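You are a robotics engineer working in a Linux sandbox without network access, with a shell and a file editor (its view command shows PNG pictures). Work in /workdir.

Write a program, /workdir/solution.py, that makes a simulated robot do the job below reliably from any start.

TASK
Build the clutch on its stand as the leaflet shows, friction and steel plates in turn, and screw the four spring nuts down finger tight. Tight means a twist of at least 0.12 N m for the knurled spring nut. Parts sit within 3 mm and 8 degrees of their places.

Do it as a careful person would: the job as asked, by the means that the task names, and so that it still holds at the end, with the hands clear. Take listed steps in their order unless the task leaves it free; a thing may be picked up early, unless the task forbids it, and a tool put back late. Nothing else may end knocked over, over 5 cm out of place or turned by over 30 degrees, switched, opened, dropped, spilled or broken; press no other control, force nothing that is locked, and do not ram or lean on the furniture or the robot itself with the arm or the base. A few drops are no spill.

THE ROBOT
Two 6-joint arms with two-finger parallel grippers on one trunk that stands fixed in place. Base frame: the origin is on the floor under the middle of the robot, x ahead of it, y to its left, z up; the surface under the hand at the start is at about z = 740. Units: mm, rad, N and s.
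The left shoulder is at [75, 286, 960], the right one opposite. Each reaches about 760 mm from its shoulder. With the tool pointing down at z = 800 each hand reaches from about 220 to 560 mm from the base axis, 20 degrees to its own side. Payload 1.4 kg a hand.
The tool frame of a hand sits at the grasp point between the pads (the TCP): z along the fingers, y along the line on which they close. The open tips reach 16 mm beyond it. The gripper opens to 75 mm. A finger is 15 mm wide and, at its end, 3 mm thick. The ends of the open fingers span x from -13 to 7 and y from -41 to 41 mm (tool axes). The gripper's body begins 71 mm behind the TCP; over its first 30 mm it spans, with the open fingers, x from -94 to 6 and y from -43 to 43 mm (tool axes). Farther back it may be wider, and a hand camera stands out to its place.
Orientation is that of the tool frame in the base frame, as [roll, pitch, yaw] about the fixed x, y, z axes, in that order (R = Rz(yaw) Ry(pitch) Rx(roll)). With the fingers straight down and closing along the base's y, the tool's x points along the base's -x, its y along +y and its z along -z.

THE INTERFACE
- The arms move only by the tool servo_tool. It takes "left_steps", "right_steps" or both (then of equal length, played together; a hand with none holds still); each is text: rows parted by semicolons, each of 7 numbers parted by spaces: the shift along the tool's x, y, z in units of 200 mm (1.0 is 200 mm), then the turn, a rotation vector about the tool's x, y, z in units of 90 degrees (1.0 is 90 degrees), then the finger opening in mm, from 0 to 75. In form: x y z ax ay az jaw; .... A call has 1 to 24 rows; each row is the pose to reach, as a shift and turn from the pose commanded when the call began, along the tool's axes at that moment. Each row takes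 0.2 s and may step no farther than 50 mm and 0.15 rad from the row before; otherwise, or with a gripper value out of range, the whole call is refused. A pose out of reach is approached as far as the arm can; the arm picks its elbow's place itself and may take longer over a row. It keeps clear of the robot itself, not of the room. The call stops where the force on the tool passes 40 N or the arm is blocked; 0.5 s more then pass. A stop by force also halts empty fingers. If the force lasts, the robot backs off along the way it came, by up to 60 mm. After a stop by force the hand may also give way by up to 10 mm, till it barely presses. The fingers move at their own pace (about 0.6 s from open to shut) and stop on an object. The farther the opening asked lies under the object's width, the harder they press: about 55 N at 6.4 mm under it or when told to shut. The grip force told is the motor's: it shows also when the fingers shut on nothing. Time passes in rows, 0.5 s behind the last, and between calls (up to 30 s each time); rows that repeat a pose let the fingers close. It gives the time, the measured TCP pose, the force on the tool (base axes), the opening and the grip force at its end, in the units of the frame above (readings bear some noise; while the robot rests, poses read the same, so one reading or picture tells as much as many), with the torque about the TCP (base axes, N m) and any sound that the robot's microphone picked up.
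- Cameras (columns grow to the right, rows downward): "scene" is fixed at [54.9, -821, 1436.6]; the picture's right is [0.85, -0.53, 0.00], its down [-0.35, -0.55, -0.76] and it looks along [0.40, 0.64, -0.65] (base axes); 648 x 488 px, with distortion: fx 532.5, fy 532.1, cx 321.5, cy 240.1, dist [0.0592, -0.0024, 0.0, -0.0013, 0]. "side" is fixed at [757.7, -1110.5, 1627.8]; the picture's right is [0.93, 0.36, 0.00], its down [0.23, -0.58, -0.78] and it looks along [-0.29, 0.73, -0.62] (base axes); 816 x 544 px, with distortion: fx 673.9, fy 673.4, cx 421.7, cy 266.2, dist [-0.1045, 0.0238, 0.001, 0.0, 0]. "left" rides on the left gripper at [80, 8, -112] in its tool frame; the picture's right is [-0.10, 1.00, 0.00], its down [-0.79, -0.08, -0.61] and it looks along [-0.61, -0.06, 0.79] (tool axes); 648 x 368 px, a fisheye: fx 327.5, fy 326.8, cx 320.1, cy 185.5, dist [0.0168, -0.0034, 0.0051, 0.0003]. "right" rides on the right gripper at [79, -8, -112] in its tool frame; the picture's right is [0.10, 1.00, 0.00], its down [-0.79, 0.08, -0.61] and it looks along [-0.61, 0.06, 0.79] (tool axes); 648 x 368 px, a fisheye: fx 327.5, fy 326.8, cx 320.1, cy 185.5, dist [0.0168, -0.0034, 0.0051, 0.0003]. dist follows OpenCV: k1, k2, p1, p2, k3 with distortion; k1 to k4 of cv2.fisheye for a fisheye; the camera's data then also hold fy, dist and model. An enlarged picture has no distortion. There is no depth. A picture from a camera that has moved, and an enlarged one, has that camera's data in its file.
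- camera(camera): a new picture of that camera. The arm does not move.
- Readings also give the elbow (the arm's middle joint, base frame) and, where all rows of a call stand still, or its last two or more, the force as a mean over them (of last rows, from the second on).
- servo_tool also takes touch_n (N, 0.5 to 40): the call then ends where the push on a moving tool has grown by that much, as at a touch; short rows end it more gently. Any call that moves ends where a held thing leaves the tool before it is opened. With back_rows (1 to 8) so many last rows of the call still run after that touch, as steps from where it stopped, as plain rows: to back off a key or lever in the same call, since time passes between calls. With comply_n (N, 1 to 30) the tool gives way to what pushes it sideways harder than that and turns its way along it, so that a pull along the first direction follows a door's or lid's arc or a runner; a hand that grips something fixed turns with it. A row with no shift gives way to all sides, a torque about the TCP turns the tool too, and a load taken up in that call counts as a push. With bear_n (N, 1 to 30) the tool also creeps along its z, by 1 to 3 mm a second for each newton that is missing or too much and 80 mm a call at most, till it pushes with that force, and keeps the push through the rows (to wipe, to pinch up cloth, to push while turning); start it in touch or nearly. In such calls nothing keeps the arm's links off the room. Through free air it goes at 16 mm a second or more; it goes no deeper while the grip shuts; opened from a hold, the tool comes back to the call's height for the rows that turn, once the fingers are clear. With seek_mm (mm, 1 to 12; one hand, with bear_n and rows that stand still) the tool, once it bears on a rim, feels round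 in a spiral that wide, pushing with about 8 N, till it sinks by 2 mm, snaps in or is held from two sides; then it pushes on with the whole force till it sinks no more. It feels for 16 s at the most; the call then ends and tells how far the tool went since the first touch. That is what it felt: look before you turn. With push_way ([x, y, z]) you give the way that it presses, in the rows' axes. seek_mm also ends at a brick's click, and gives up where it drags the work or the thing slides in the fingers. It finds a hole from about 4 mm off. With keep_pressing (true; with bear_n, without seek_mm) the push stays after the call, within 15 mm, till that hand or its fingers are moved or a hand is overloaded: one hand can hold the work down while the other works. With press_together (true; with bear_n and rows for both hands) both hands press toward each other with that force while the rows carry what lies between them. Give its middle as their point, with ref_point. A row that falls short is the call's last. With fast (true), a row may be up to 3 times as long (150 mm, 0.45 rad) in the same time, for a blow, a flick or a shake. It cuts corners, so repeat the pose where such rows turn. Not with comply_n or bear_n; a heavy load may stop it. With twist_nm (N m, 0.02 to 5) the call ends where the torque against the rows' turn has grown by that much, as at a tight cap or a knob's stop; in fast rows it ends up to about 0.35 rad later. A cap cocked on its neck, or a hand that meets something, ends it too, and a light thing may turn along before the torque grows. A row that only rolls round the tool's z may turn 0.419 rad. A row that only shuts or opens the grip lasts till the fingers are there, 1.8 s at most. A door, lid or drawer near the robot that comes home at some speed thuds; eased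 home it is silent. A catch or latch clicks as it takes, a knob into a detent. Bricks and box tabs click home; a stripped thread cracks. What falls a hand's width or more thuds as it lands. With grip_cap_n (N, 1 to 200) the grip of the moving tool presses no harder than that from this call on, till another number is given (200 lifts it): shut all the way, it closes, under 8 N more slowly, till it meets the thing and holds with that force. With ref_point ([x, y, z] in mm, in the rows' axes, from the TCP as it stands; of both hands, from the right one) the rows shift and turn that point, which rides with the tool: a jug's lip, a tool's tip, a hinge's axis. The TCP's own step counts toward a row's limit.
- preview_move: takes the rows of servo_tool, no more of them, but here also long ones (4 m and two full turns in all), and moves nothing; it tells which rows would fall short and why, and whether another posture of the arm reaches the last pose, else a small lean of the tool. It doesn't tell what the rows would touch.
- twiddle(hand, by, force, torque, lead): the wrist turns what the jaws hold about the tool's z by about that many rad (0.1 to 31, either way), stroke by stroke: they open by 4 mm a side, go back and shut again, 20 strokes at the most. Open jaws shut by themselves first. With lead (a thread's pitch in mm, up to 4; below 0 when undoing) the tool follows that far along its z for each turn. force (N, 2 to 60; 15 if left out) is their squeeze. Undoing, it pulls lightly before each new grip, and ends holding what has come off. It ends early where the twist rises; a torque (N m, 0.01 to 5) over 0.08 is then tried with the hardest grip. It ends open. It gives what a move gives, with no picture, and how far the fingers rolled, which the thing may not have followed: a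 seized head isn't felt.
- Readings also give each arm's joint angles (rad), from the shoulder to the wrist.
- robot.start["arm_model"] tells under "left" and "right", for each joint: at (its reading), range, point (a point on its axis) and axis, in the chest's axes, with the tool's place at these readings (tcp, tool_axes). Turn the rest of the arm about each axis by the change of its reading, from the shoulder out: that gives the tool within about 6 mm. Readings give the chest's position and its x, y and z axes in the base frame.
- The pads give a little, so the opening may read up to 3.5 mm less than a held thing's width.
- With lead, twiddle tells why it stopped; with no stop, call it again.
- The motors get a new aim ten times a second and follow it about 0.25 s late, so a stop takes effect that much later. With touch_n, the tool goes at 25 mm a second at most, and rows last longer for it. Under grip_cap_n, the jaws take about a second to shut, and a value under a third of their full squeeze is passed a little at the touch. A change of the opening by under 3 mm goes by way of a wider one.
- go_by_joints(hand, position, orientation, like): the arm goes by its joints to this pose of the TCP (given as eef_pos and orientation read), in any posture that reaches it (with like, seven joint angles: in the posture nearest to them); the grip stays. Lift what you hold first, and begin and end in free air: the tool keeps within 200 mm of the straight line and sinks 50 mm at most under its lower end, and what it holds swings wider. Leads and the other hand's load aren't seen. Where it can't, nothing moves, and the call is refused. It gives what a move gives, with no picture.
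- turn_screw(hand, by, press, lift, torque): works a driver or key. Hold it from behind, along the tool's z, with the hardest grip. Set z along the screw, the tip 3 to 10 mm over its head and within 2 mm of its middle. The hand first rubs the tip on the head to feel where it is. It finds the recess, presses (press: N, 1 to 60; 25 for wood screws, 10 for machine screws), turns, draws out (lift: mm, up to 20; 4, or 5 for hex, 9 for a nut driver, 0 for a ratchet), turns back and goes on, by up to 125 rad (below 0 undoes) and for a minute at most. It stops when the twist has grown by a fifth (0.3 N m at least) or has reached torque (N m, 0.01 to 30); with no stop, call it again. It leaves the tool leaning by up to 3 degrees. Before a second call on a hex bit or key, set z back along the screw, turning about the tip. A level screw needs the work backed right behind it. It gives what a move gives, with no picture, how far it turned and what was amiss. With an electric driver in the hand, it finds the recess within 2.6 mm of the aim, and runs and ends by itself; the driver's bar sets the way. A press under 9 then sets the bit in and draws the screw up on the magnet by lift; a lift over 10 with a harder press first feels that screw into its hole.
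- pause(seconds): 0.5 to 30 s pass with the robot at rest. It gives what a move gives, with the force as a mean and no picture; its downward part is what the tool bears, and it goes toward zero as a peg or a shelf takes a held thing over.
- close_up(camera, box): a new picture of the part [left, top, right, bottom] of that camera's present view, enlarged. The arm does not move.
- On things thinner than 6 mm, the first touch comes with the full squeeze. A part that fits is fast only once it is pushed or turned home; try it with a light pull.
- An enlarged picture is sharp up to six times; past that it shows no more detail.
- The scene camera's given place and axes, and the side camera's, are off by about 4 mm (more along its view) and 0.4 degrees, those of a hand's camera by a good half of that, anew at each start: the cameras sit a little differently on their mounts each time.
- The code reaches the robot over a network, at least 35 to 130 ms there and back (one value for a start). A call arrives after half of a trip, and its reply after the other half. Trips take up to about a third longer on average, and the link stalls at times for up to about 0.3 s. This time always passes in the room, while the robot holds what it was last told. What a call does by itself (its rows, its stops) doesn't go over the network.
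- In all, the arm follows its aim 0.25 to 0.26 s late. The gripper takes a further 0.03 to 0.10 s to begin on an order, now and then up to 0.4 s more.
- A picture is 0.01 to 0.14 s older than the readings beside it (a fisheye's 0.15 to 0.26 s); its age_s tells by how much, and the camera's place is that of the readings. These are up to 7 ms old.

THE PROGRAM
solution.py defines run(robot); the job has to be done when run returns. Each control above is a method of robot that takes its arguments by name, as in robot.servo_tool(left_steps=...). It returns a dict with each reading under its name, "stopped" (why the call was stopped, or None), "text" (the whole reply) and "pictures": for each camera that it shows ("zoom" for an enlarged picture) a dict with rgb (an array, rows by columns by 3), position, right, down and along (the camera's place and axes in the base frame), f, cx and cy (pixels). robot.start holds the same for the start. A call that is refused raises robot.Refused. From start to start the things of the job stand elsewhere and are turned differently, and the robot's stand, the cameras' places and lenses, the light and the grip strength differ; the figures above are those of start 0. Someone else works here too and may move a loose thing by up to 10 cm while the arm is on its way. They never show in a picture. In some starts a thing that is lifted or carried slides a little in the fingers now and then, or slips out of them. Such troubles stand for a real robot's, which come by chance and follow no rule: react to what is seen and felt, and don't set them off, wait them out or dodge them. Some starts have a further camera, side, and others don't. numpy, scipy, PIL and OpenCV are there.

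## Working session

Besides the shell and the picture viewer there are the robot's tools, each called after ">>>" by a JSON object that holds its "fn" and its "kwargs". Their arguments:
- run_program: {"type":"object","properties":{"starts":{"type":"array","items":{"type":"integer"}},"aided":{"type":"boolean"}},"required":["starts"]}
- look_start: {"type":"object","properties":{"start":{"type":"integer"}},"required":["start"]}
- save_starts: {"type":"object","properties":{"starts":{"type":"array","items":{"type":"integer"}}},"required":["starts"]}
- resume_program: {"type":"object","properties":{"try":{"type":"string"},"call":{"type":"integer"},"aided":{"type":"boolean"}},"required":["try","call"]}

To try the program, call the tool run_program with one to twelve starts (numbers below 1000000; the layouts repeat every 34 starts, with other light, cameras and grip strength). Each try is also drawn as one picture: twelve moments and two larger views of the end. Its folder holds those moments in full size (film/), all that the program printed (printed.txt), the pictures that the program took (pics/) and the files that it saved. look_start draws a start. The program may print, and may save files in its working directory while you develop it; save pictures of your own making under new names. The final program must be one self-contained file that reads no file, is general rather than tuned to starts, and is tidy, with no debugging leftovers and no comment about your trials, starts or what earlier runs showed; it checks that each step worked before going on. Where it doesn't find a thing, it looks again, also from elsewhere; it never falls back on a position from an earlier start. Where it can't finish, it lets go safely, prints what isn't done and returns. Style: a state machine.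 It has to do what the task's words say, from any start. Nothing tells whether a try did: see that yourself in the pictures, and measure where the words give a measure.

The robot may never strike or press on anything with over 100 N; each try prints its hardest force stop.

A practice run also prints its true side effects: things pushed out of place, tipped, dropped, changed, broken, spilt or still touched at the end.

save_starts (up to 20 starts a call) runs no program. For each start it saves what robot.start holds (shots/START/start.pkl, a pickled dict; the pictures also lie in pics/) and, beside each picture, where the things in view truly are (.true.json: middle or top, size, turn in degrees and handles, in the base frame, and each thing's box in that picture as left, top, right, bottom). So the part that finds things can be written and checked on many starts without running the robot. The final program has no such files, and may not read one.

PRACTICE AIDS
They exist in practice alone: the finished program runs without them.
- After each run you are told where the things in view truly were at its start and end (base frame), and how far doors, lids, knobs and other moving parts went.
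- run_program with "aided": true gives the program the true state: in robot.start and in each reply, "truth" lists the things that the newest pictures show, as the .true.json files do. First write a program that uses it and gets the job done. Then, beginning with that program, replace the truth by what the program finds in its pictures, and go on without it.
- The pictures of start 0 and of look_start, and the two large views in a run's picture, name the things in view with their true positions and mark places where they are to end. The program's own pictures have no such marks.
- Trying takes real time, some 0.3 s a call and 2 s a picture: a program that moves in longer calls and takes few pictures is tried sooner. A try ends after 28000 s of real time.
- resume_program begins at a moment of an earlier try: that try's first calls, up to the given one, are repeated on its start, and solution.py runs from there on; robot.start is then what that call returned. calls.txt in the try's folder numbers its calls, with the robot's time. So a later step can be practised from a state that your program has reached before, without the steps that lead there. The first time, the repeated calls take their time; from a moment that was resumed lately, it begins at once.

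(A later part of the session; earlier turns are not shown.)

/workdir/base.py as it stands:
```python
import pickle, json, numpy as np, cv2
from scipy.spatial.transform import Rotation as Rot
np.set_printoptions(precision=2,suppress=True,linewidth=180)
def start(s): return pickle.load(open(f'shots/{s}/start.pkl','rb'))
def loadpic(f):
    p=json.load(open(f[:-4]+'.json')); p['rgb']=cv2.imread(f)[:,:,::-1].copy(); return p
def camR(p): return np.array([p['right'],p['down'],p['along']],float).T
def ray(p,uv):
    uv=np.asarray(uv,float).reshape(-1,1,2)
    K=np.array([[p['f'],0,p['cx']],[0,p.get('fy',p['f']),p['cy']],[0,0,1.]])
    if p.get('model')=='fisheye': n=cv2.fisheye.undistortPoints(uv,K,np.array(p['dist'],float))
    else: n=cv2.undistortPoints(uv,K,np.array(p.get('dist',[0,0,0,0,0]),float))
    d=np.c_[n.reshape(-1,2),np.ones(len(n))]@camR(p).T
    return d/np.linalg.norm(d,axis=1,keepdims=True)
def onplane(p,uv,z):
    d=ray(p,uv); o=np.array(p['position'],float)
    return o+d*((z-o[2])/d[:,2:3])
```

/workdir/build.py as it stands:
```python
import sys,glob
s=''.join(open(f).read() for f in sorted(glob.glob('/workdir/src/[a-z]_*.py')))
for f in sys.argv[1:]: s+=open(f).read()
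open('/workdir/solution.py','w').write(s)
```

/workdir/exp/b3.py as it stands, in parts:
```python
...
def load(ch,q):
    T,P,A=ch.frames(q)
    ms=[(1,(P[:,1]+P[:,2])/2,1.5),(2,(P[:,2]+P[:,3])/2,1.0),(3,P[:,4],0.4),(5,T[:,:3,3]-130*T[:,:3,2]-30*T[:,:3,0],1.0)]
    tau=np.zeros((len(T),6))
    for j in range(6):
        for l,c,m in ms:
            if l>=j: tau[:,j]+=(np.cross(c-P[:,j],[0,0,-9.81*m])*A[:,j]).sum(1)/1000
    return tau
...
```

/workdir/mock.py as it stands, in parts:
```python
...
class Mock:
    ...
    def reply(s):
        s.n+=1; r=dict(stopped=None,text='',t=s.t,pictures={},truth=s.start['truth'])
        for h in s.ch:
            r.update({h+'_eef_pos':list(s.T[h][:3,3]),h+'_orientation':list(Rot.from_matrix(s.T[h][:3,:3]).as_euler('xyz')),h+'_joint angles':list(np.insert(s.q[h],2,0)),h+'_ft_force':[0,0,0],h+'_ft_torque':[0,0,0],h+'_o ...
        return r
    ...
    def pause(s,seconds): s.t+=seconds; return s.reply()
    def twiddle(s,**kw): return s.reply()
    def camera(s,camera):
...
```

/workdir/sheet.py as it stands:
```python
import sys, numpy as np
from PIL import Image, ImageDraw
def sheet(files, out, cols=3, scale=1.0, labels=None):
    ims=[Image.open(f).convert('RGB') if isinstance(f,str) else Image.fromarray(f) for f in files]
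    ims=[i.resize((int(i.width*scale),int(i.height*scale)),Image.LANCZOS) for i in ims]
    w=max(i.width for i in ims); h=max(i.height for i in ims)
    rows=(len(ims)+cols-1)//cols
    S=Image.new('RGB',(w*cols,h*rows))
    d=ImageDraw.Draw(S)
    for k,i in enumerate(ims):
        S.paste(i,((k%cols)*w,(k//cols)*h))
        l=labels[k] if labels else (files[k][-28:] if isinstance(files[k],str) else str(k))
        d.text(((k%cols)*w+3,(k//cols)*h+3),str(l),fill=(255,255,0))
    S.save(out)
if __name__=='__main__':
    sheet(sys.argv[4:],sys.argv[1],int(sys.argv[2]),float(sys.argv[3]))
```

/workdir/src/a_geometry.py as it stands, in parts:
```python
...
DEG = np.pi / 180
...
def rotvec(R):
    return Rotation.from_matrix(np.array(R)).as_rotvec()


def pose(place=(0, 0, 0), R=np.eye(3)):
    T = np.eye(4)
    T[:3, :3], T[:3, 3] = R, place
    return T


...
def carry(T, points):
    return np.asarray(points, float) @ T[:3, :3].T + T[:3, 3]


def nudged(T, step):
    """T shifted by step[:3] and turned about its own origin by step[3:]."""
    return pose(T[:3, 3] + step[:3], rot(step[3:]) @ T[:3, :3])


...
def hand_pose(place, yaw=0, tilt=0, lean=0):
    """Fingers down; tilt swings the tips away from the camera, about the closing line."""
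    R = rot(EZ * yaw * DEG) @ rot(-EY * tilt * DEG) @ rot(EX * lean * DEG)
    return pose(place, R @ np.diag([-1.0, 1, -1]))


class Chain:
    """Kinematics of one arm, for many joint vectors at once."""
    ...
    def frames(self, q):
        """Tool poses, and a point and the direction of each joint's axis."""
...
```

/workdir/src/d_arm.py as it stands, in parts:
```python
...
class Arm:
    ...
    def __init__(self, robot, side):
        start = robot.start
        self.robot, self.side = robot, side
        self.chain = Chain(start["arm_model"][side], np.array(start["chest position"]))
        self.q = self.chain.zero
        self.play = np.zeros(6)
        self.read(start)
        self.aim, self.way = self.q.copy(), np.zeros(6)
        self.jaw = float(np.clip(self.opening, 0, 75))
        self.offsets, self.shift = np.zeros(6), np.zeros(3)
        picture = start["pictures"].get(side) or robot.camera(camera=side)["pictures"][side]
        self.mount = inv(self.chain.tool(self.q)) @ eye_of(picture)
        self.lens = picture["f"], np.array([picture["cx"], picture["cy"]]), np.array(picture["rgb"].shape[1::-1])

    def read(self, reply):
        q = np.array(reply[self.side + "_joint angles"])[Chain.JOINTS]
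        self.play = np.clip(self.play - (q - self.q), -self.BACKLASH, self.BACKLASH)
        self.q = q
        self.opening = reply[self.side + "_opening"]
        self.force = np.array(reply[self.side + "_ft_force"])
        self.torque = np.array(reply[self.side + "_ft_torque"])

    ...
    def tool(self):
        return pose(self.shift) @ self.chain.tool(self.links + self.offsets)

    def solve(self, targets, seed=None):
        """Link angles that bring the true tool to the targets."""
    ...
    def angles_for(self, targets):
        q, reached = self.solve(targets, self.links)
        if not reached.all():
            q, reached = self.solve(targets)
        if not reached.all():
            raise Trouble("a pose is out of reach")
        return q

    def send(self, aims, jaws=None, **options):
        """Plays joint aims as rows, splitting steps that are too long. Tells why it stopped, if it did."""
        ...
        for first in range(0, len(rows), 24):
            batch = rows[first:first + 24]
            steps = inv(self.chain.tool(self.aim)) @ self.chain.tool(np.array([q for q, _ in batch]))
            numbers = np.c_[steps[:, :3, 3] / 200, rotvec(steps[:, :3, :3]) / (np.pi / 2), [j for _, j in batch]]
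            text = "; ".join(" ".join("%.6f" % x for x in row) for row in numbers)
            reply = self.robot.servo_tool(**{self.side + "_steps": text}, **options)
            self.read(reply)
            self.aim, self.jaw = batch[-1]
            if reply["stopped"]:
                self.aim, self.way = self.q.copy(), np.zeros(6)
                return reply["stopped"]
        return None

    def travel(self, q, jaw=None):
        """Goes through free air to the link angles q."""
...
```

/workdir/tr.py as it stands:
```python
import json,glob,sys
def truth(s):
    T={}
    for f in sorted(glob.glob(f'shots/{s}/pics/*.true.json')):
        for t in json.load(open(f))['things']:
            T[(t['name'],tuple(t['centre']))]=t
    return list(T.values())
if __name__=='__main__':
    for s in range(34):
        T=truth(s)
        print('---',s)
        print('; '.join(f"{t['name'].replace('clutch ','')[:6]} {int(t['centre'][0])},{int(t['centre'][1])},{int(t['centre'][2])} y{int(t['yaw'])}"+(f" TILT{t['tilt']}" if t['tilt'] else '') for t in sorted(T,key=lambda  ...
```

```bash
cd /workdir && python3 - <<'EOF'
import pickle,numpy as np
import matplotlib
EOF
python3 - <<'EOF'
import pickle,numpy as np
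np.set_printoptions(precision=2,suppress=True,linewidth=200)
L=pickle.load(open('/workdir/runs/010_start5/g2.pkl','rb'))
q0=L[1][2]
for i,(tag,aim,q,F,M,t) in enumerate(L):
    if not tag.startswith('stair') or i<46: print(tag,'q',np.degrees(q-q0),'lag',np.degrees(aim-q),F.round(0))
for x in L[-4:]: print(x[5][:260].replace('\n',' | '))
EOF
```

```text
park q [-85.31  -7.45 -18.28  60.1   -1.89  -4.53] lag [-0.54  0.05 -0.38  0.43 -0.43 -0.7 ] [-0. -0.  0.]
go q [0. 0. 0. 0. 0. 0.] lag [ 0.24  1.1  -0.18 -0.08  0.39 -0.68] [0. 0. 1.]
stair1 q [ 0.    0.29 -0.06  0.    0.06 -0.11] lag [ 0.3   0.93 -0.22 -0.    0.42 -0.48] [-2. -1.  0.]
stair1 q [ 0.23  0.46 -0.06  0.    0.29 -0.11] lag [ 0.13  0.88 -0.32  0.08  0.27 -0.4 ] [-0. -1.  0.]
stair1 q [ 0.23  0.46 -0.06  0.    0.17 -0.11] lag [ 0.19  1.   -0.42  0.16  0.46 -0.32] [ 0. -0.  1.]
stair1 q [ 0.23  0.57 -0.06  0.    0.29 -0.11] lag [ 0.25  1.   -0.52  0.24  0.43 -0.24] [ 0. -1. -0.]
stair1 q [ 0.23  0.57 -0.06  0.    0.29 -0.11] lag [ 0.31  1.12 -0.62  0.32  0.51 -0.16] [-1. -0.  1.]
stair1 q [ 0.52  1.09 -0.06  0.    0.8   0.  ] lag [ 0.08  0.73 -0.72  0.4   0.07 -0.2 ] [-2. -0.  1.]
stair1 q [ 0.52  1.09 -0.06  0.    0.8   0.  ] lag [ 0.14  0.85 -0.82  0.48  0.15 -0.12] [-1. -1. -1.]
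stair1 q [ 0.52  1.26 -0.46  0.52  0.8   0.  ] lag [ 0.2   0.79 -0.52  0.04  0.23 -0.04] [-2. -1.  0.]
stair1 q [ 0.63  1.49 -0.46  0.52  0.86  0.  ] lag [ 0.15  0.69 -0.62  0.12  0.25  0.04] [-2. -0. -1.]
stair1 q [ 0.63  1.49 -0.46  0.52  0.86  0.  ] lag [ 0.21  0.81 -0.72  0.2   0.33  0.12] [-2. -1.  1.]
stair1 q [ 0.69  1.55 -0.57  0.52  0.86  0.  ] lag [ 0.21  0.87 -0.7   0.28  0.41  0.2 ] [-1. -0. -0.]
stair1 q [ 0.69  1.55 -0.57  0.52  0.86  0.  ] lag [ 0.27  0.99 -0.8   0.36  0.49  0.28] [-2. -1. -0.]
stair1 q [ 0.69  1.66 -0.57  0.52  0.86  0.  ] lag [ 0.33  0.99 -0.9   0.44  0.57  0.36] [-1.  0. -0.]
stair1 q [ 0.69  1.66 -0.57  0.52  0.86  0.  ] lag [ 0.39  1.11 -1.    0.52  0.65  0.44] [-2. -1. -0.]
stair1 q [ 0.92  2.29 -1.09  0.74  1.2   0.29] lag [ 0.22  0.6  -0.59  0.37  0.39  0.23] [-2. -2. -0.]
stair1 q [ 1.03  2.29 -1.09  0.74  1.2   0.4 ] lag [ 0.17  0.72 -0.69  0.45  0.47  0.2 ] [-1. -0.  0.]
stair1 q [ 1.09  2.35 -1.09  0.74  1.26  0.4 ] lag [ 0.17  0.79 -0.79  0.53  0.49  0.28] [-2. -0.  1.]
stair1 q [ 1.09  2.35 -1.09  0.74  1.26  0.4 ] lag [ 0.23  0.91 -0.89  0.61  0.57  0.36] [-2. -1.  0.]
stair1 q [ 1.09  2.58 -1.26  1.03  1.26  0.57] lag [ 0.29  0.8  -0.82  0.41  0.65  0.27] [-2. -1.  0.]
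stair1 q [ 1.09  2.75 -1.55  1.03  1.26  0.57] lag [ 0.35  0.74 -0.63  0.49  0.73  0.35] [-1. -2. -0.]
stair1 q [ 1.09  2.75 -1.55  1.03  1.26  0.57] lag [ 0.41  0.86 -0.73  0.57  0.81  0.43] [-1. -2.  0.]
stair1 q [ 1.09  2.75 -1.55  1.03  1.26  0.57] lag [ 0.47  0.98 -0.83  0.65  0.89  0.51] [-1. -0.  1.]
stair1 q [ 1.2   3.09 -1.55  1.03  1.38  0.69] lag [ 0.41  0.76 -0.93  0.73  0.86  0.47] [-2. -1. -2.]
stair1 q [ 1.2   3.09 -1.55  1.03  1.66  0.69] lag [ 0.47  0.88 -1.03  0.81  0.65  0.55] [-2. -2.  0.]
stair1 q [ 1.43  3.09 -1.55  1.03  1.78  0.8 ] lag [ 0.3   1.   -1.13  0.89  0.62  0.52] [-1.  0.  0.]
stair1 q [ 1.49  3.27 -1.89  1.32  2.01  1.2 ] lag [ 0.31  0.95 -0.89  0.68  0.47  0.2 ] [-1. -2.  0.]
stair1 q [ 1.6   3.27 -1.89  1.32  2.01  1.26] lag [ 0.25  1.07 -0.99  0.76  0.55  0.22] [-1. -1. -0.]
stair1 q [ 1.6   3.38 -1.89  1.32  2.01  1.26] lag [ 0.31  1.07 -1.09  0.84  0.63  0.3 ] [-1. -2.  0.]
stair-1 q [ 1.6   3.38 -1.89  1.32  2.01  1.2 ] lag [ 0.25  0.95 -0.99  0.76  0.55  0.28] [-0. -1.  0.]
stair-1 q [ 1.6   3.38 -1.89  1.32  2.01  1.2 ] lag [ 0.19  0.83 -0.89  0.68  0.47  0.2 ] [-2. -0.  0.]
stair-1 q [ 1.6   3.38 -1.89  1.32  2.01  1.2 ] lag [ 0.13  0.71 -0.79  0.6   0.39  0.12] [-3. -1. -1.]
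stair-1 q [ 1.6   3.38 -1.89  1.32  2.06  1.2 ] lag [ 0.07  0.59 -0.69  0.52  0.25  0.04] [-1. -0. -1.]
stair-1 q [ 1.6   3.38 -1.89  1.32  2.06  1.2 ] lag [ 0.01  0.47 -0.59  0.44  0.17 -0.04] [-0. -0.  1.]
stair-1 q [ 1.49  3.38 -1.95  1.55  2.06  1.2 ] lag [ 0.07  0.35 -0.43  0.13  0.09 -0.12] [-2. -0. -0.]
stair-1 q [ 1.49  3.38 -1.95  1.43  2.01  1.2 ] lag [ 0.01  0.23 -0.33  0.16  0.07 -0.2 ] [-0.  1.  0.]
stair-1 q [ 1.32  3.27 -1.95  1.43  1.89  1.09] lag [ 0.12  0.23 -0.23  0.08  0.1  -0.17] [ 1.  1. -1.]
stair-1 q [ 1.43  3.38 -1.95  1.55  2.01  1.09] lag [-0.06 -0.01 -0.13 -0.11 -0.09 -0.25] [-0.  0. -0.]
stair-1 q [ 1.43  3.38 -1.95  1.55  2.01  1.09] lag [-0.12 -0.13 -0.03 -0.19 -0.17 -0.33] [-0.  1. -0.]
stair-1 q [ 1.32  3.38 -1.95  1.55  2.01  0.97] lag [-0.06 -0.25  0.07 -0.27 -0.25 -0.29] [ 0. -0.  0.]
stair-1 q [ 1.32  3.27 -1.95  0.92  1.89  0.86] lag [-0.12 -0.25  0.17  0.28 -0.22 -0.26] [3. 2. 1.]
stair-1 q [ 1.32  3.27 -1.66  0.92  1.89  0.86] lag [-0.18 -0.37 -0.01  0.2  -0.3  -0.34] [ 1.  1. -0.]
stair-1 q [ 1.32  3.27 -1.78  1.03  1.89  0.86] lag [-0.24 -0.49  0.2   0.01 -0.38 -0.42] [ 0. -0.  1.]
stair-1 q [ 1.32  3.27 -1.66  0.92  1.89  0.8 ] lag [-0.3  -0.61  0.19  0.04 -0.46 -0.44] [1. 0. 0.]
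stair-1 q [ 1.32  3.27 -1.66  1.03  1.89  0.8 ] lag [-0.36 -0.73  0.29 -0.15 -0.54 -0.52] [ 1.  1. -1.]
ramp1 q [ 2.01  2.35 -1.49  1.2   2.01  1.09] lag [ 0.23  0.75 -0.69  0.71  0.39  0.23] [-2. -2. -0.]
ramp1 q [ 3.9   4.35 -3.38  3.21  3.9   2.98] lag [ 0.34  0.74 -0.8   0.71  0.5   0.34] [-3. -1. -1.]
ramp1 q [ 6.13  6.25 -5.27  5.1   5.96  4.87] lag [ 0.11  0.85 -0.91  0.82  0.43  0.45] [-1. -1.  0.]
ramp1 q [ 4.58  6.07 -4.58  4.24  4.76  3.55] lag [-0.35 -0.98  0.41 -0.32 -0.36 -0.23] [ 2.  2. -1.]
ramp1 q [ 2.41  3.95 -2.86  2.52  2.46  1.78] lag [-0.17 -0.86  0.69 -0.6  -0.07 -0.46] [ 1.  2. -0.]
ramp1 q [ 0.52  2.18 -1.15  0.92  0.69 -0.23] lag [-0.28 -1.08  0.97 -1.   -0.29 -0.45] [ 1.  1. -0.]
ramp4 q [ 2.01  2.18 -1.09  1.15  1.78  0.97] lag [ 0.23  0.92 -1.09  0.77  0.62  0.35] [-1. -1. -1.]
ramp4 q [ 3.9   4.3  -3.38  3.32  4.01  2.98] lag [ 0.34  0.8  -0.8   0.59  0.38  0.34] [-1. -2. -1.]
ramp4 q [ 5.79  6.19 -5.1   4.93  5.67  4.87] lag [ 0.45  0.91 -1.08  0.99  0.72  0.45] [-2. -0. -1.]
ramp4 q [ 4.58  5.96 -4.87  4.64  4.7   3.67] lag [-0.35 -0.86  0.69 -0.72 -0.3  -0.35] [2. 2. 1.]
ramp4 q [ 2.69  4.35 -3.15  2.75  2.98  1.89] lag [-0.46 -1.26  0.97 -0.83 -0.59 -0.57] [2. 1. 1.]
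ramp4 q [ 0.8   1.95 -0.74  0.74  0.86 -0.23] lag [-0.57 -0.85  0.57 -0.83 -0.47 -0.45] [3. 0. 0.]
ramp12 q [ 2.01  2.29 -1.49  1.43  1.89  1.09] lag [ 0.23  0.8  -0.69  0.48  0.5   0.23] [-1. -1. -1.]
ramp12 q [ 3.9   4.18 -3.15  3.15  3.9   2.98] lag [ 0.34  0.91 -1.03  0.77  0.5   0.34] [-2. -1.  1.]
ramp12 q [ 5.9   6.36 -5.56  5.21  5.96  4.87] lag [ 0.34  0.74 -0.62  0.7   0.43  0.45] [-2. -1. -0.]
ramp12 q [ 4.58  6.07 -4.87  4.53  4.76  3.67] lag [-0.35 -0.98  0.69 -0.61 -0.36 -0.35] [ 1.  1. -0.]
ramp12 q [ 2.69  4.07 -2.86  2.75  2.81  2.01] lag [-0.46 -0.97  0.69 -0.83 -0.41 -0.68] [ 1.  0. -1.]
ramp12 q [ 0.63  1.78 -0.46  0.4   0.69 -0.34] lag [-0.39 -0.68  0.28 -0.48 -0.29 -0.34] [ 1.  1. -0.]
far q [-29.91 -23.43  49.33   8.31  -2.12 -34.15] lag [ 0.23 -0.34  0.87 -0.26 -0.2   0.09] [ 1. -0. -0.]
far q [ 35.58  -1.6   28.82 -23.49  -9.91 -17.25] lag [ 5.93  2.22 -2.35 -3.09 -0.97  1.89] [ 0. -1.  1.]
far q [-30.19 -17.7   12.61  38.73   0.8   -4.64] lag [ 5.86  0.85  1.85 -3.06 -2.52  1.7 ] [-0.  0. -1.]
t: 79.1 | left_eef_pos: [197.5, 555.7, 1001.7] | left_orientation: [-3.141, 0.0, -2.091] | left_ft_force: [0.0, -0.2, 0.3] | left_ft_torque: [0.03, -0.02, 0.01] | left_opening: 74.8 | left_gripper_force: 0.0 | left_joint angles: [-1.073, 0.243, 0.0, 1.466, 1.433, 1.571, -0.
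t: 81.7 | left_eef_pos: [197.5, 555.7, 1001.7] | left_orientation: [-3.141, 0.0, -2.091] | left_ft_force: [0.0, -0.4, -1.3] | left_ft_torque: [0.04, 0.01, 0.02] | left_opening: 74.8 | left_gripper_force: 0.0 | left_joint angles: [-1.073, 0.243, 0.0, 1.466, 1.433, 1.571, -0.
t: 84.7 | left_eef_pos: [197.4, 555.7, 1001.7] | left_orientation: [-3.141, 0.0, -2.091] | left_ft_force: [0.9, 0.1, 0.0] | left_ft_torque: [0.02, 0.0, 0.0] | left_opening: 74.8 | left_gripper_force: 0.0 | left_joint angles: [-1.073, 0.243, 0.0, 1.466, 1.433, 1.571, -0.024]
t: 87.6 | left_eef_pos: [197.4, 555.7, 1001.8] | left_orientation: [-3.141, 0.0, -2.091] | left_ft_force: [0.4, -0.1, 0.0] | left_ft_torque: [0.0, -0.05, -0.01] | left_opening: 74.8 | left_gripper_force: 0.0 | left_joint angles: [-1.073, 0.243, 0.0, 1.466, 1.433, 1.571, -0.Traceback (most recent call last):
  File "<stdin>", line 2, in <module>
ModuleNotFoundError: No module named 'matplotlib'
```

```bash
cd /workdir && python3 - <<'EOF'
import pickle,numpy as np
L=pickle.load(open('/workdir/runs/010_start5/g2.pkl','rb'))
for x in L[-4:]: print([l for l in x[5].split('\n') if not l.startswith(('left_','chest','right_ft','right_op','right_gr','right_el','right_ori'))])
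d=pickle.load(open(f'/workdir/runs/009_start0/g1.pkl','rb'))
print([(x['tag'][-6:],x['side'][0],(x['tool'][:3,3]-x['c']).round(0).tolist()) for x in d['D'] if 'c' in x][14:])
print({k:v for k,v in d['D'][0]['pic'].items() if k!='rgb'})
EOF
cat runs/010_start5/calls.txt | tail -8
```

```text
['t: 79.1', 'right_eef_pos: [474.1, -117.5, 885.8]', 'right_joint angles: [0.428, 0.405, 0.0, 1.777, 0.387, 1.618, 0.052]', "right joints allow a turn about the tool's z of: [2.094, -2.094]"]
['t: 81.7', 'right_eef_pos: [206.8, -337.6, 802.2]', 'right_joint angles: [-0.105, -0.035, 0.0, 2.646, 0.525, 1.569, -0.538]', "right joints allow a turn about the tool's z of: [0.349, 0.0]"]
['t: 84.7', 'right_eef_pos: [235.2, 22.4, 795.0]', 'right_joint angles: [1.038, 0.346, 0.0, 2.288, -0.03, 1.433, -0.243]', "right hand out of reach, approached as far as the arm can: row 12 (row 12: the arm would meet the robot's body; short by 45.0 mm and 0.105 rad)", "right joints allow a turn about the tool's z of: [0.349, -0.175]"]
['t: 87.6', 'right_eef_pos: [298.2, -335.3, 918.1]', 'right_joint angles: [-0.11, 0.065, 0.0, 2.005, 1.056, 1.62, -0.023]', "right joints allow a turn about the tool's z of: [2.094, -2.094]"]
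[('spring', 'r', [-1.0, -2.0, 61.0]), ('spring', 'r', [-1.0, -1.0, 62.0]), ('nut', 'r', [13.0, -7.0, 81.0]), ('nut', 'r', [16.0, -7.0, 82.0]), ('earing', 'r', [5.0, -16.0, 70.0]), ('earing', 'r', [7.0, -11.0, 70.0]), ('nut', 'r', [4.0, -7.0, 57.0]), ('nut', 'r', [6.0, -6.0, 59.0]), ('e bush', 'r', [9.0, 3.0, 47.0]), ('e bush', 'r', [6.0, 1.0, 29.0]), ('nut', 'r', [3.0, 2.0, 28.0]), ('nut', 'r', [6.0, 6.0, 30.0]), ('washer', 'l', [-5.0, 2.0, 53.0]), ('washer', 'l', [0.0, 1.0, 55.0]), ('basket', 'l', [-2.0, 4.0, 70.0]), ('basket', 'l', [-1.0, 0.0, 73.0]), (' plate', 'l', [-0.0, 1.0, 74.0]), (' plate', 'l', [-1.0, -1.0, 73.0]), ('nut', 'l', [-1.0, -1.0, 66.0]), ('nut', 'l', [-1.0, -1.0, 66.0]), (' plate', 'l', [-2.0, 2.0, 86.0]), (' plate', 'l', [2.0, -3.0, 87.0])]
{'position': array([362.3,  28. , 952.1]), 'right': array([0.747 , 0.6641, 0.0322]), 'down': array([ 0.3324, -0.4149,  0.8471]), 'along': array([ 0.5759, -0.622 , -0.5306]), 'f': 612.5, 'cx': 303.3, 'cy': 427.9, 'age_s': 0.178}
72 67.3 s servo_tool
73 70.2 s servo_tool
74 73.2 s servo_tool
75 76.1 s servo_tool
76 79.1 s servo_tool
77 81.7 s servo_tool
78 84.7 s servo_tool
79 87.6 s servo_tool
```

```bash
cd /workdir && python3 - <<'EOF'
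s=open('src/d_arm.py').read()
s=s.replace('''        q = np.array(reply[self.side + "_joint angles"])[Chain.JOINTS]
        self.play''','''        R = Rotation.from_euler("xyz", reply[self.side + "_orientation"]).as_matrix()
        rough = np.array(reply[self.side + "_joint angles"])[Chain.JOINTS]
        q, reached = self.chain.solve(pose(reply[self.side + "_eef_pos"], R)[None], rough)
        q = q[0] if reached[0] and np.abs(q[0] - rough).max() < DEG else rough
        self.play''')
s=s.replace('''            if reply["stopped"]:
                self.aim, self.way = self.q.copy(), np.zeros(6)
                return reply["stopped"]''','''            stopped = reply["stopped"] or ("out of reach" in reply["text"] and "out of reach")
            if stopped:
                self.aim, self.way = self.q.copy(), np.zeros(6)
                return stopped''')
open('src/d_arm.py','w').write(s)
EOF
cat > exp/g3.py <<'EOF'


import pickle
np.set_printoptions(precision=2,suppress=True,linewidth=200)
def run(robot):
    R=Arm(robot,'right'); L=Arm(robot,'left'); rng=np.random.default_rng(0)
    L.travel(L.angles_for([hand_pose([200,560,1000],yaw=60)])[0])
    a=R; amp=np.array([0.35,0.9,-0.75,0.6,0.45,0.4])*DEG
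    alt=lambda v:np.array([x*(-1)**k for k,x in enumerate(v)])
    pats=dict(A=alt([2]*6+[1.5,1,.5,0]),B=alt(np.linspace(2.2,0,17)),C=np.array([1.6*(1-k/12)*(1,1,-1,-1)[k%4] for k in range(13)]),D=alt([2.2,1.9,1.6,1.3,1,.7,.4,0]),E=alt([1.5]*8+[.7,0]),F=alt(np.linspace(1.5,0.6,12).tolist()+[0]))
    for B in (hand_pose([540,-120,880],20,35),hand_pose([400,-250,860],0,0)):
        a.travel(a.angles_for([B])[0])
        for name,pat in pats.items():
            E=[]
            for i in range(7):
                T=nudged(B,np.r_[rng.normal(0,2,3),rng.normal(0,.01,3)]); q1,q0=a.angles_for([T,nudged(T,np.r_[rng.normal(0,2,2),12,0,0,0])])
                a.send([q0]); n=len(pat); u=np.minimum(1,np.arange(1,n+1)/(n*0.5))[:,None]
                a.send(q0+(q1-q0)*u+pat[:,None]*amp); E.append(np.r_[a.chain.tool(a.q)[:3,3]-T[:3,3],(a.q-q1)/DEG])
            E=np.array(E); print(name,'mean',E.mean(0)[:3],'sd',E.std(0))
    a.travel(a.angles_for([hand_pose([330,-200,860],0,0)])[0]); P=[]
    while len(P)<260:
        p=(rng.uniform(170,330),rng.uniform(-500,150),rng.choice([748,790,850]),rng.uniform(-130,160),rng.uniform(-28,48))
        T=hand_pose(p[:3],*p[3:]); q,ok=a.solve([T])
        if not ok[0]: continue
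        st=inv(a.chain.tool(a.aim))@a.chain.tool(np.linspace(a.aim,q[0],5)[1:])
        text='; '.join(' '.join('%.5f'%x for x in np.r_[s[:3,3]/200,rotvec(s[:3,:3])/(np.pi/2),40]) for s in st)
        r=robot.preview_move(right_steps=text); P.append((p,q[0],r['text']))
    print([k for k in r]); pickle.dump(P,open('g3.pkl','wb'))
EOF
python3 - <<'EOF'
s=open('/workdir/mock.py').read()
if 'preview_move' not in s:
    s=s.replace("    def twiddle(","    def preview_move(s,**kw): return dict(text='')\n    def twiddle(")
open('/workdir/mock.py','w').write(s)
EOF
python3 build.py exp/g3.py && python3 mock.py 0 2>&1 | tail -2
```

```text
['text']
mock ok 307.9999999999936 172 0
```

>>> {"fn": "run_program", "kwargs": {"starts": [5]}}

```text
start 5: the program ran to its end; ended at 339 s after 432 calls; force stops 0; side effects: none; picture: runs/011_start5/film.png
truly, at the start (base frame, mm): bronze bush middle [387.0, -57.0, 759.0], turned 54.0 degrees; clutch basket middle [307.0, 55.0, 764.0], turned -90.0 degrees; thrust washer middle [263.0, -48.0, 758.0], turned -90.0 degrees; clutch hub middle [307.0, -375.0, 776.0], turned -90.0 degrees; friction plate middle [463.0, 55.0, 758.0], turned -90.0 degrees; steel plate middle [463.0, -520.0, 758.0], turned -90.0 degrees; friction plate middle [463.0, 200.0, 758.0], turned -90.0 degrees; steel plate middle [307.0, -520.0, 758.0], turned -90.0 degrees; friction plate middle [307.0, 200.0, 758.0], turned -90.0 degrees; pressure plate middle [466.0, -395.0, 759.0], turned 171.0 degrees; release bearing middle [222.0, -427.0, 752.0], turned 118.0 degrees; clutch spring middle [210.0, 57.0, 750.0], turned -101.0 degrees; clutch spring middle [206.0, -336.0, 747.0], turned 91.0 degrees; clutch spring middle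 [531.0, -75.0, 760.0], turned 51.0 degrees; clutch spring middle [489.0, -252.0, 760.0], turned 117.0 degrees; lifter pin middle [404.0, -287.0, 760.0], turned -121.0 degrees
truly, at the end (base frame, mm): bronze bush middle [387.0, -57.0, 759.0], turned 54.0 degrees; clutch basket middle [307.0, 55.0, 764.0], turned -90.0 degrees; thrust washer middle [263.0, -48.0, 758.0], turned -90.0 degrees; clutch hub middle [307.0, -375.0, 776.0], turned -90.0 degrees; friction plate middle [463.0, 55.0, 758.0], turned -90.0 degrees; steel plate middle [463.0, -520.0, 758.0], turned -90.0 degrees; friction plate middle [463.0, 200.0, 758.0], turned -90.0 degrees; steel plate middle [307.0, -520.0, 758.0], turned -90.0 degrees; friction plate middle [307.0, 200.0, 758.0], turned -90.0 degrees; pressure plate middle [466.0, -395.0, 759.0], turned 171.0 degrees; release bearing middle [222.0, -427.0, 752.0], turned 118.0 degrees; clutch spring middle [210.0, 57.0, 750.0], turned -101.0 degrees; clutch spring middle [206.0, -336.0, 747.0], turned 91.0 degrees; clutch spring middle [531.0, -75.0, 760.0], turned 51.0 degrees; clutch spring middle [489.0, -252.0, 760.0], turned 117.0 degrees; lifter pin middle [404.0, -287.0, 760.0], turned -121.0 degrees
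A mean [0.24 0.23 1.28] sd [0.51 0.52 0.52 0.07 0.14 0.18 0.16 0.07 0.05]
B mean [-0.27  0.35  1.73] sd [0.75 0.35 1.42 0.04 0.18 0.16 0.11 0.08 0.07]
C mean [-0.14  0.26  1.97] sd [0.45 0.56 1.23 0.07 0.18 0.14 0.14 0.11 0.07]
D mean [0.06 0.22 1.96] sd [0.91 0.86 0.66 0.09 0.08 0.16 0.14 0.09 0.11]
E mean [-0.19  0.45  0.79] sd [0.36 0.67 0.58 0.07 0.08 0.1  0.17 0.09 0.1 ]
F mean [0.41 0.35 2.92] sd [0.64 0.57 1.07 0.09 0.15 0.2  0.17 0.1  0.09]
A mean [-0.11  0.1   0.86] sd [0.64 0.43 0.8  0.08 0.17 0.22 0.15 0.1  0.11]
B mean [0.92 0.16 1.56] sd [0.29 0.39 1.   0.07 0.17 0.09 0.09 0.02 0.12]
C mean [0.1  0.25 1.6 ] sd [0.32 0.69 0.25 0.08 0.06 0.1  0.12 0.11 0.05]
D mean [1.1  0.07 2.04] sd [0.41 0.38 0.76 0.06 0.14 0.11 0.13 0.06 0.11]
E mean [-0.16  0.08  0.97] sd [0.6  0.26 0.73 0.06 0.13 0.09 0.09 0.09 0.11]
F mean [0.88 0.07 1.86] sd [0.61 0.64 1.13 0.12 0.16 0.15 0.13 0.05 0.1 ]
['stopped', 'text', 'every row is in reach', 'pictures']
```

```bash
cd /workdir && cat > exp/b5.py <<'EOF'
import sys; sys.path.insert(0,'/workdir')
from lib import *
from base import start
import collections,re
P=pickle.load(open('runs/011_start5/g3.pkl','rb')); ch=Chain(start(5)['arm_model']['right'],np.array([0,0,960.]))
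print(collections.Counter(re.sub(r'[-\d.]+','#',t)[:150] for _,_,t in P).most_common(6))
rows=[]
for p,q,t in P:
    T,pts,ax=ch.frames(q); T=T[0]; bad='row 4' in t
    cam=carry(T,[90,-7,-118]); 
    rows.append((bad,'body' in t,p,cam,pts[0,5],pts[0,3],carry(T,[-94,0,-60]),q))
print(sum(r[0] for r in rows))
for r in sorted(rows,key=lambda r:r[2][0]):
    if r[0]: print(int(r[1]),np.round(r[2]),'cam',r[3].round(),'w5',r[4].round(),'w4',r[5].round(),(r[7]/DEG).round()) if np.random.rand()<0.6 else 0
pickle.dump(rows,open('exp/b5.pkl','wb'))
EOF
python3 exp/b5.py | cut -c1-190 | head -60
```

```text
[('every row is in reach', 178), ("right hand would fall short: row # (row #: the arm would meet the robot's body; short by # mm and # rad; no clear posture reaches the last pose from h", 64
64
1 [ 173. -222.  790.  -10.  -22.] cam [ 132. -222.  933.] w5 [ 260. -236.  896.] w4 [ 297. -232.  998.] [ 16.  19. 141.  39.  81.  24.]
1 [ 176. -425.  850.    9.   27.] cam [  45. -454.  915.] w5 [ 157. -429.  987.] w4 [ 134. -419. 1091.] [-58. -24. 154.  39.  65. -65.]
1 [ 177. -122.  790.   61.   12.] cam [ 128. -224.  886.] w5 [ 184. -109.  927.] w4 [ 172. -129. 1034.] [ 57.   4. 149.  15.  89.  -4.]
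1 [ 177. -387.  790.    5.   15.] cam [  60. -405.  880.] w5 [ 185. -387.  928.] w4 [ 164. -379. 1035.] [-37. -14. 164.  19.  80. -41.]
1 [ 178. -355.  850.  -86.  -19.] cam [ 168. -308.  990.] w5 [ 183. -438.  960.] w4 [ 197. -464. 1065.] [-50.  -0. 143.  52.  79.  35.]
1 [ 179. -128.  850.   93.   15.] cam [ 192. -245.  941.] w5 [ 178. -120.  988.] w4 [ 170. -141. 1094.] [ 55. -10. 144.  34.  81. -37.]
1 [180. -57. 850.  71.  16.] cam [ 147. -171.  939.] w5 [182. -50. 988.] w4 [ 170.  -77. 1093.] [ 64.   3. 132.  29.  88.  -7.]
1 [180. -11. 850.  67.  -7.] cam [158. -83. 978.] w5 [203.  44. 975.] w4 [ 208.   56. 1083.] [67. 31. 97. 59. 90.  0.]
1 [180. -99. 790. -25.   6.] cam [ 84. -62. 898.] w5 [ 207. -111.  925.] w4 [ 203. -111. 1034.] [ 53.  10. 141.  27.  96.  78.]
1 [ 181. -473.  748.   30.  -14.] cam [ 133. -509.  884.] w5 [ 245. -435.  864.] w4 [ 259. -436.  972.] [-34.  25. 143.  18. 103. -64.]
1 [182. -56. 850.  56.  -2.] cam [ 139. -131.  971.] w5 [208. -16. 980.] w4 [ 210.  -13. 1089.] [ 62.  18. 114.  49.  90.   6.]
1 [ 182. -483.  790.  -91.   32.] cam [ 176. -344.  841.] w5 [ 182. -450.  924.] w4 [ 161. -409. 1021.] [-47.  -5. 162.  -2. 112.  39.]
1 [ 185. -277.  748.   86.   21.] cam [ 183. -403.  827.] w5 [ 185. -282.  886.] w4 [ 181. -294.  993.] [  3.  -0. 170.   7.  70. -83.]
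1 [186.  59. 790.  77. -17.] cam [181.   6. 929.] w5 [204. 137. 903.] w4 [ 213.  167. 1008.] [72. 61. 61. 75. 91. -5.]
1 [ 188. -319.  748.  107.   -4.] cam [ 218. -395.  872.] w5 [ 172. -268.  876.] w4 [ 172. -266.  985.] [ 17.   3. 172.   5.  94. -90.]
1 [188. 111. 850. 114.   6.] cam [236.  22. 958.] w5 [176. 139. 985.] w4 [ 176.  130. 1094.] [ 75.  43.  74.  58.  86. -39.]
1 [ 191. -331.  790.  -36.    9.] cam [ 100. -274.  893.] w5 [ 209. -346.  926.] w4 [ 195. -339. 1034.] [-16. -11. 162.  21.  93.  20.]
1 [ 195. -196.  850.   75.   -1.] cam [ 179. -284.  969.] w5 [ 207. -153.  981.] w4 [ 207. -152. 1090.] [ 45.  -6. 141.  45.  90. -30.]
1 [205.  38. 790. 153.  29.] cam [329. -18. 849.] w5 [228.  27. 926.] w4 [ 244.   20. 1031.] [ 60.  34. 106.  41.  61. -93.]
1 [ 206. -387.  850. -112.   14.] cam [ 243. -276.  942.] w5 [ 203. -396.  988.] w4 [ 203. -386. 1096.] [-31. -17. 148.  46. 104.  81.]
1 [ 218. -203.  748.  -76.  -13.] cam [ 197. -145.  883.] w5 [ 236. -273.  866.] w4 [ 240. -280.  974.] [  6.  17. 157.   7.  77.  82.]
1 [219. -82. 790.  75.  25.] cam [ 191. -211.  859.] w5 [215. -97. 927.] w4 [ 193. -134. 1028.] [ 51.   7. 147.   3.  80. -21.]
1 [221.  48. 790.  81.  -8.] cam [217. -25. 920.] w5 [231. 109. 913.] w4 [ 236.  124. 1022.] [ 67.  52.  76.  61.  92. -13.]
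1 [221. 119. 790. 156.  18.] cam [335.  75. 875.] w5 [220. 120. 928.] w4 [ 229.  114. 1036.] [ 68.  48.  79.  52.  72. -88.]
1 [228.  78. 790. 123.   1.] cam [283.   4. 906.] w5 [205. 113. 922.] w4 [ 205.  112. 1031.] [ 71.  46.  84.  49.  89. -52.]
1 [ 230. -345.  748. -129.  -25.] cam [ 243. -317.  893.] w5 [ 169. -420.  847.] w4 [ 165. -439.  953.] [-53.  24. 159.   3.  65.  74.]
1 [232.  -9. 790.  69.  31.] cam [ 189. -140.  846.] w5 [221. -36. 925.] w4 [ 195.  -85. 1019.] [ 58.  16. 138.  -4.  84.  -9.]
1 [232. -23. 748. 142.   2.] cam [310. -76. 863.] w5 [201.   1. 881.] w4 [202.  -0. 990.] [ 65.  34. 119.  27.  88. -77.]
1 [235.  65. 748. 126.  16.] cam [310. -27. 837.] w5 [231.  71. 886.] w4 [232.  54. 993.] [ 64.  43. 101.  29.  76. -61.]
1 [ 238. -314.  790.  103.  -14.] cam [ 259. -370.  926.] w5 [ 221. -242.  907.] w4 [ 222. -233. 1015.] [ 23.   3. 157.  23. 104. -80.]
1 [240.  43. 748. -36.  19.] cam [136. 110. 829.] w5 [238.  44. 886.] w4 [231.  55. 993.] [ 64.  43. 101.  40. 109. 101.]
1 [251. 122. 748. 145. -14.] cam [302.  94. 884.] w5 [190. 165. 864.] w4 [184. 176. 972.] [ 75.  65.  62.  58. 103. -69.]
1 [ 254. -219.  748.  128.   -2.] cam [ 313. -283.  869.] w5 [ 224. -181.  877.] w4 [ 224. -180.  987.] [ 36.  16. 152.  12.  92. -92.]
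1 [ 257. -225.  748.  -18.    3.] cam [ 163. -202.  861.] w5 [ 292. -237.  881.] w4 [ 287. -237.  990.] [ 15.  20. 144.  14.  92.  33.]
1 [ 259. -203.  748.  158.  -16.] cam [ 313. -217.  886.] w5 [ 187. -174.  862.] w4 [ 173. -176.  970.] [  48.   17.  161.   -3.  105. -112.]
```

```bash
cd /workdir && cat > exp/b6.py <<'EOF'
import sys; sys.path.insert(0,'/workdir')
from lib import *
from base import start
rows=pickle.load(open('exp/b5.pkl','rb')); ch=Chain(start(5)['arm_model']['right'],np.array([0,0,960.]))
G=np.array([(x,y,z) for x in(-94,6) for y in(-43,43) for z in(-60,-100)]+[(x,y,-140) for x in(-75,-15) for y in(-30,30)]+[(0,0,15),(100,-7,-118),(80,-7,-105)],float)
out=[]
for bad,_,p,cam,w5,w4,_,q in rows:
    T=ch.tool(q); X=carry(T,G); b=X[:13]; k=b[:,0].argmin()
    out.append((b[k,0],b[k,1],b[k,2],X[13,0],X[13,1],X[13,2],q[2]/DEG,q[3]/DEG,bad))
out=np.array(out)
for lo in range(90,230,10):
    m=(out[:,0]>=lo)&(out[:,0]<lo+10); print(lo,m.sum(),out[m,8].sum(), 'bad j3:',out[m&(out[:,8]>0),6].round().astype(int)[:12],'ok j3:',np.sort(out[m&(out[:,8]==0),6].round().astype(int))[::-1][:8])
m=(out[:,0]>185)&(out[:,8]>0); print(out[m].round())
m=(out[:,0]<175)&(out[:,8]==0); print(out[m].round()[:25])
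EOF
python3 exp/b6.py | cut -c1-190
```

```text
90 2 1.0 bad j3: [109] ok j3: [109]
100 6 3.0 bad j3: [ 64 108  88] ok j3: [168 166  87]
110 5 4.0 bad j3: [159 154 172  74] ok j3: [96]
120 9 6.0 bad j3: [137 156 149 132 172 123] ok j3: [129 117 106]
130 19 14.0 bad j3: [162 143 119  62 164  79 148 136 106  95 161 170] ok j3: [166 163 150 143 135]
140 14 11.0 bad j3: [114 162 105  61 147 122  97 164 164  84 141] ok j3: [162 151  95]
150 10 5.0 bad j3: [101  94 144 141 163] ok j3: [152 143 140 129 102]
160 13 8.0 bad j3: [155 143 136 147 141 168 140 152] ok j3: [171 164 143 142 132]
170 11 4.0 bad j3: [138  76 157 157] ok j3: [160 158 154 148 146 141 138]
180 25 1.0 bad j3: [101] ok j3: [166 156 154 152 151 150 147 147]
190 18 2.0 bad j3: [108 161] ok j3: [154 151 146 142 140 139 139 135]
200 9 1.0 bad j3: [161] ok j3: [162 144 143 142 142 112 110 108]
210 14 0.0 bad j3: [] ok j3: [160 148 147 146 143 140 138 138]
220 17 0.0 bad j3: [] ok j3: [148 147 146 145 144 138 136 135]
[[ 192.   80.  843.  103.   21.  838.  108.   26.    1.]
 [ 196. -365.  876.  155. -275.  849.  161.    1.    1.]
 [ 238. -433.  846.  155. -373.  847.  144.    7.    1.]
 [ 233. -263.  848.  154. -199.  861.  144.   14.    1.]
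 [ 206. -440.  955.  145. -416.  855.  161.   -6.    1.]]
[[ 120.  -33.  897.   59.   -6.  798.  129.   18.    0.]
 [ 152.  -51.  897.  120. -117.  799.  152.  -29.    0.]
 [ 166.  -79.  927.  180. -178.  887.  143.    4.    0.]
 [ 159. -109.  931.  350. -191.  941.  129.   48.    0.]
 [ 135. -455.  945.   65. -381.  938.  150.   34.    0.]
 [ 136.  -25.  838.   56.  -94.  817.  143.    3.    0.]
 [ 127.   85.  833.   59.    6.  804.  117.   10.    0.]
 [ 117.   59.  943.  303.  -10.  975.   96.   54.    0.]
 [  99.   30.  868.   30.   72.  780.  109.   35.    0.]
 [  90.   52.  859.   74.  -42.  808.  134.  -16.    0.]
 [ 131. -323.  938.   58. -255.  915.  163.   41.    0.]
 [ 164. -478.  898.  131. -544.  800.  142.   25.    0.]
 [ 100. -222.  834.  291. -270.  879.  168.    1.    0.]
 [  42.  -44.  808.  222.  -66.  894.  129.   24.    0.]
 [ 156.   36.  908.  251. -117.  996.  102.   63.    0.]
 [ 143.   73.  862.   79.  111.  769.   95.   36.    0.]
 [ 167. -262.  831.  151. -167.  798.  164.    1.    0.]
 [ 146. -338.  978.   60. -380.  901.  162.   33.    0.]
 [ 166.  -80.  948.  100. -165.  954.  132.   39.    0.]
 [ 161. -332.  822.  126. -423.  776.  171.  -19.    0.]
 [ 122.   15.  963.   65.   60.  869.  106.   54.    0.]
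 [ 171. -467.  911.  103. -520.  824.  148.    9.    0.]
 [ 152.  -68.  843.  133. -174.  835.  140.    3.    0.]
 [ 135.  -26.  937.   76. -113.  910.  135.   22.    0.]
 [ 143. -359.  926.  247. -183.  948.  151.   53.    0.]]
```

```bash
cd /workdir && sed -i "s/bad='row 4' in t/bad='every row' not in t/" exp/b5.py && python3 exp/b5.py >/dev/null; python3 exp/b6.py | cut -c1-190
```

```text
90 2 2.0 bad j3: [109 109] ok j3: []
100 6 5.0 bad j3: [168  64 108 166  88] ok j3: [87]
110 5 4.0 bad j3: [159 154 172  74] ok j3: [96]
120 9 8.0 bad j3: [129 137 156 117 149 132 172 123] ok j3: [106]
130 19 17.0 bad j3: [143 163 162 143 119  62 164  79 148 136 106  95] ok j3: [150 135]
140 14 12.0 bad j3: [114 162  95 105  61 147 122  97 164 164  84 141] ok j3: [162 151]
150 10 7.0 bad j3: [152 101  94 144 140 141 163] ok j3: [143 129 102]
160 13 10.0 bad j3: [155 143 136 147 164 171 141 168 140 152] ok j3: [143 142 132]
170 11 5.0 bad j3: [138  76 157 157 158] ok j3: [160 154 148 146 141 138]
180 25 1.0 bad j3: [101] ok j3: [166 156 154 152 151 150 147 147]
190 18 3.0 bad j3: [135 108 161] ok j3: [154 151 146 142 140 139 139 135]
200 9 1.0 bad j3: [161] ok j3: [162 144 143 142 142 112 110 108]
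210 14 1.0 bad j3: [146] ok j3: [160 148 147 143 140 138 138 138]
220 17 0.0 bad j3: [] ok j3: [148 147 146 145 144 138 136 135]
[[ 194.  -12.  874.  110.  -50.  793.  135.    0.    1.]
 [ 192.   80.  843.  103.   21.  838.  108.   26.    1.]
 [ 196. -365.  876.  155. -275.  849.  161.    1.    1.]
 [ 238. -433.  846.  155. -373.  847.  144.    7.    1.]
 [ 233. -263.  848.  154. -199.  861.  144.   14.    1.]
 [ 206. -440.  955.  145. -416.  855.  161.   -6.    1.]
 [ 214. -133.  874.  129. -110.  794.  146.   -9.    1.]]
[[ 166.  -79.  927.  180. -178.  887.  143.    4.    0.]
 [ 159. -109.  931.  350. -191.  941.  129.   48.    0.]
 [ 135. -455.  945.   65. -381.  938.  150.   34.    0.]
 [ 117.   59.  943.  303.  -10.  975.   96.   54.    0.]
 [ 164. -478.  898.  131. -544.  800.  142.   25.    0.]
 [ 156.   36.  908.  251. -117.  996.  102.   63.    0.]
 [ 146. -338.  978.   60. -380.  901.  162.   33.    0.]
 [ 166.  -80.  948.  100. -165.  954.  132.   39.    0.]
 [ 122.   15.  963.   65.   60.  869.  106.   54.    0.]
 [ 171. -467.  911.  103. -520.  824.  148.    9.    0.]
 [ 135.  -26.  937.   76. -113.  910.  135.   22.    0.]
 [ 143. -359.  926.  247. -183.  948.  151.   53.    0.]
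 [ 106.   81.  965.   40.  117.  872.   87.   58.    0.]
 [ 170. -241.  950.  124. -338.  967.  146.   45.    0.]
 [ 171. -317.  808.   93. -379.  877.  154.   16.    0.]
 [ 157. -130.  967.   90.  -91.  876.  143.   28.    0.]]
```

```bash
cd /workdir && python3 - <<'EOF'
import pickle
from sheet import sheet
d=pickle.load(open('runs/009_start0/g1.pkl','rb'))['D']
sheet([x['pic']['rgb'] for x in d if x['tag']=='survey'],'v/a.png',5,0.56)
L=[x for x in d if 'c' in x]
sheet([x['pic']['rgb'] for x in L][:32],'v/b.png',8,0.37,[x['tag'] for x in L])
EOF
```

```text
(no output)
```

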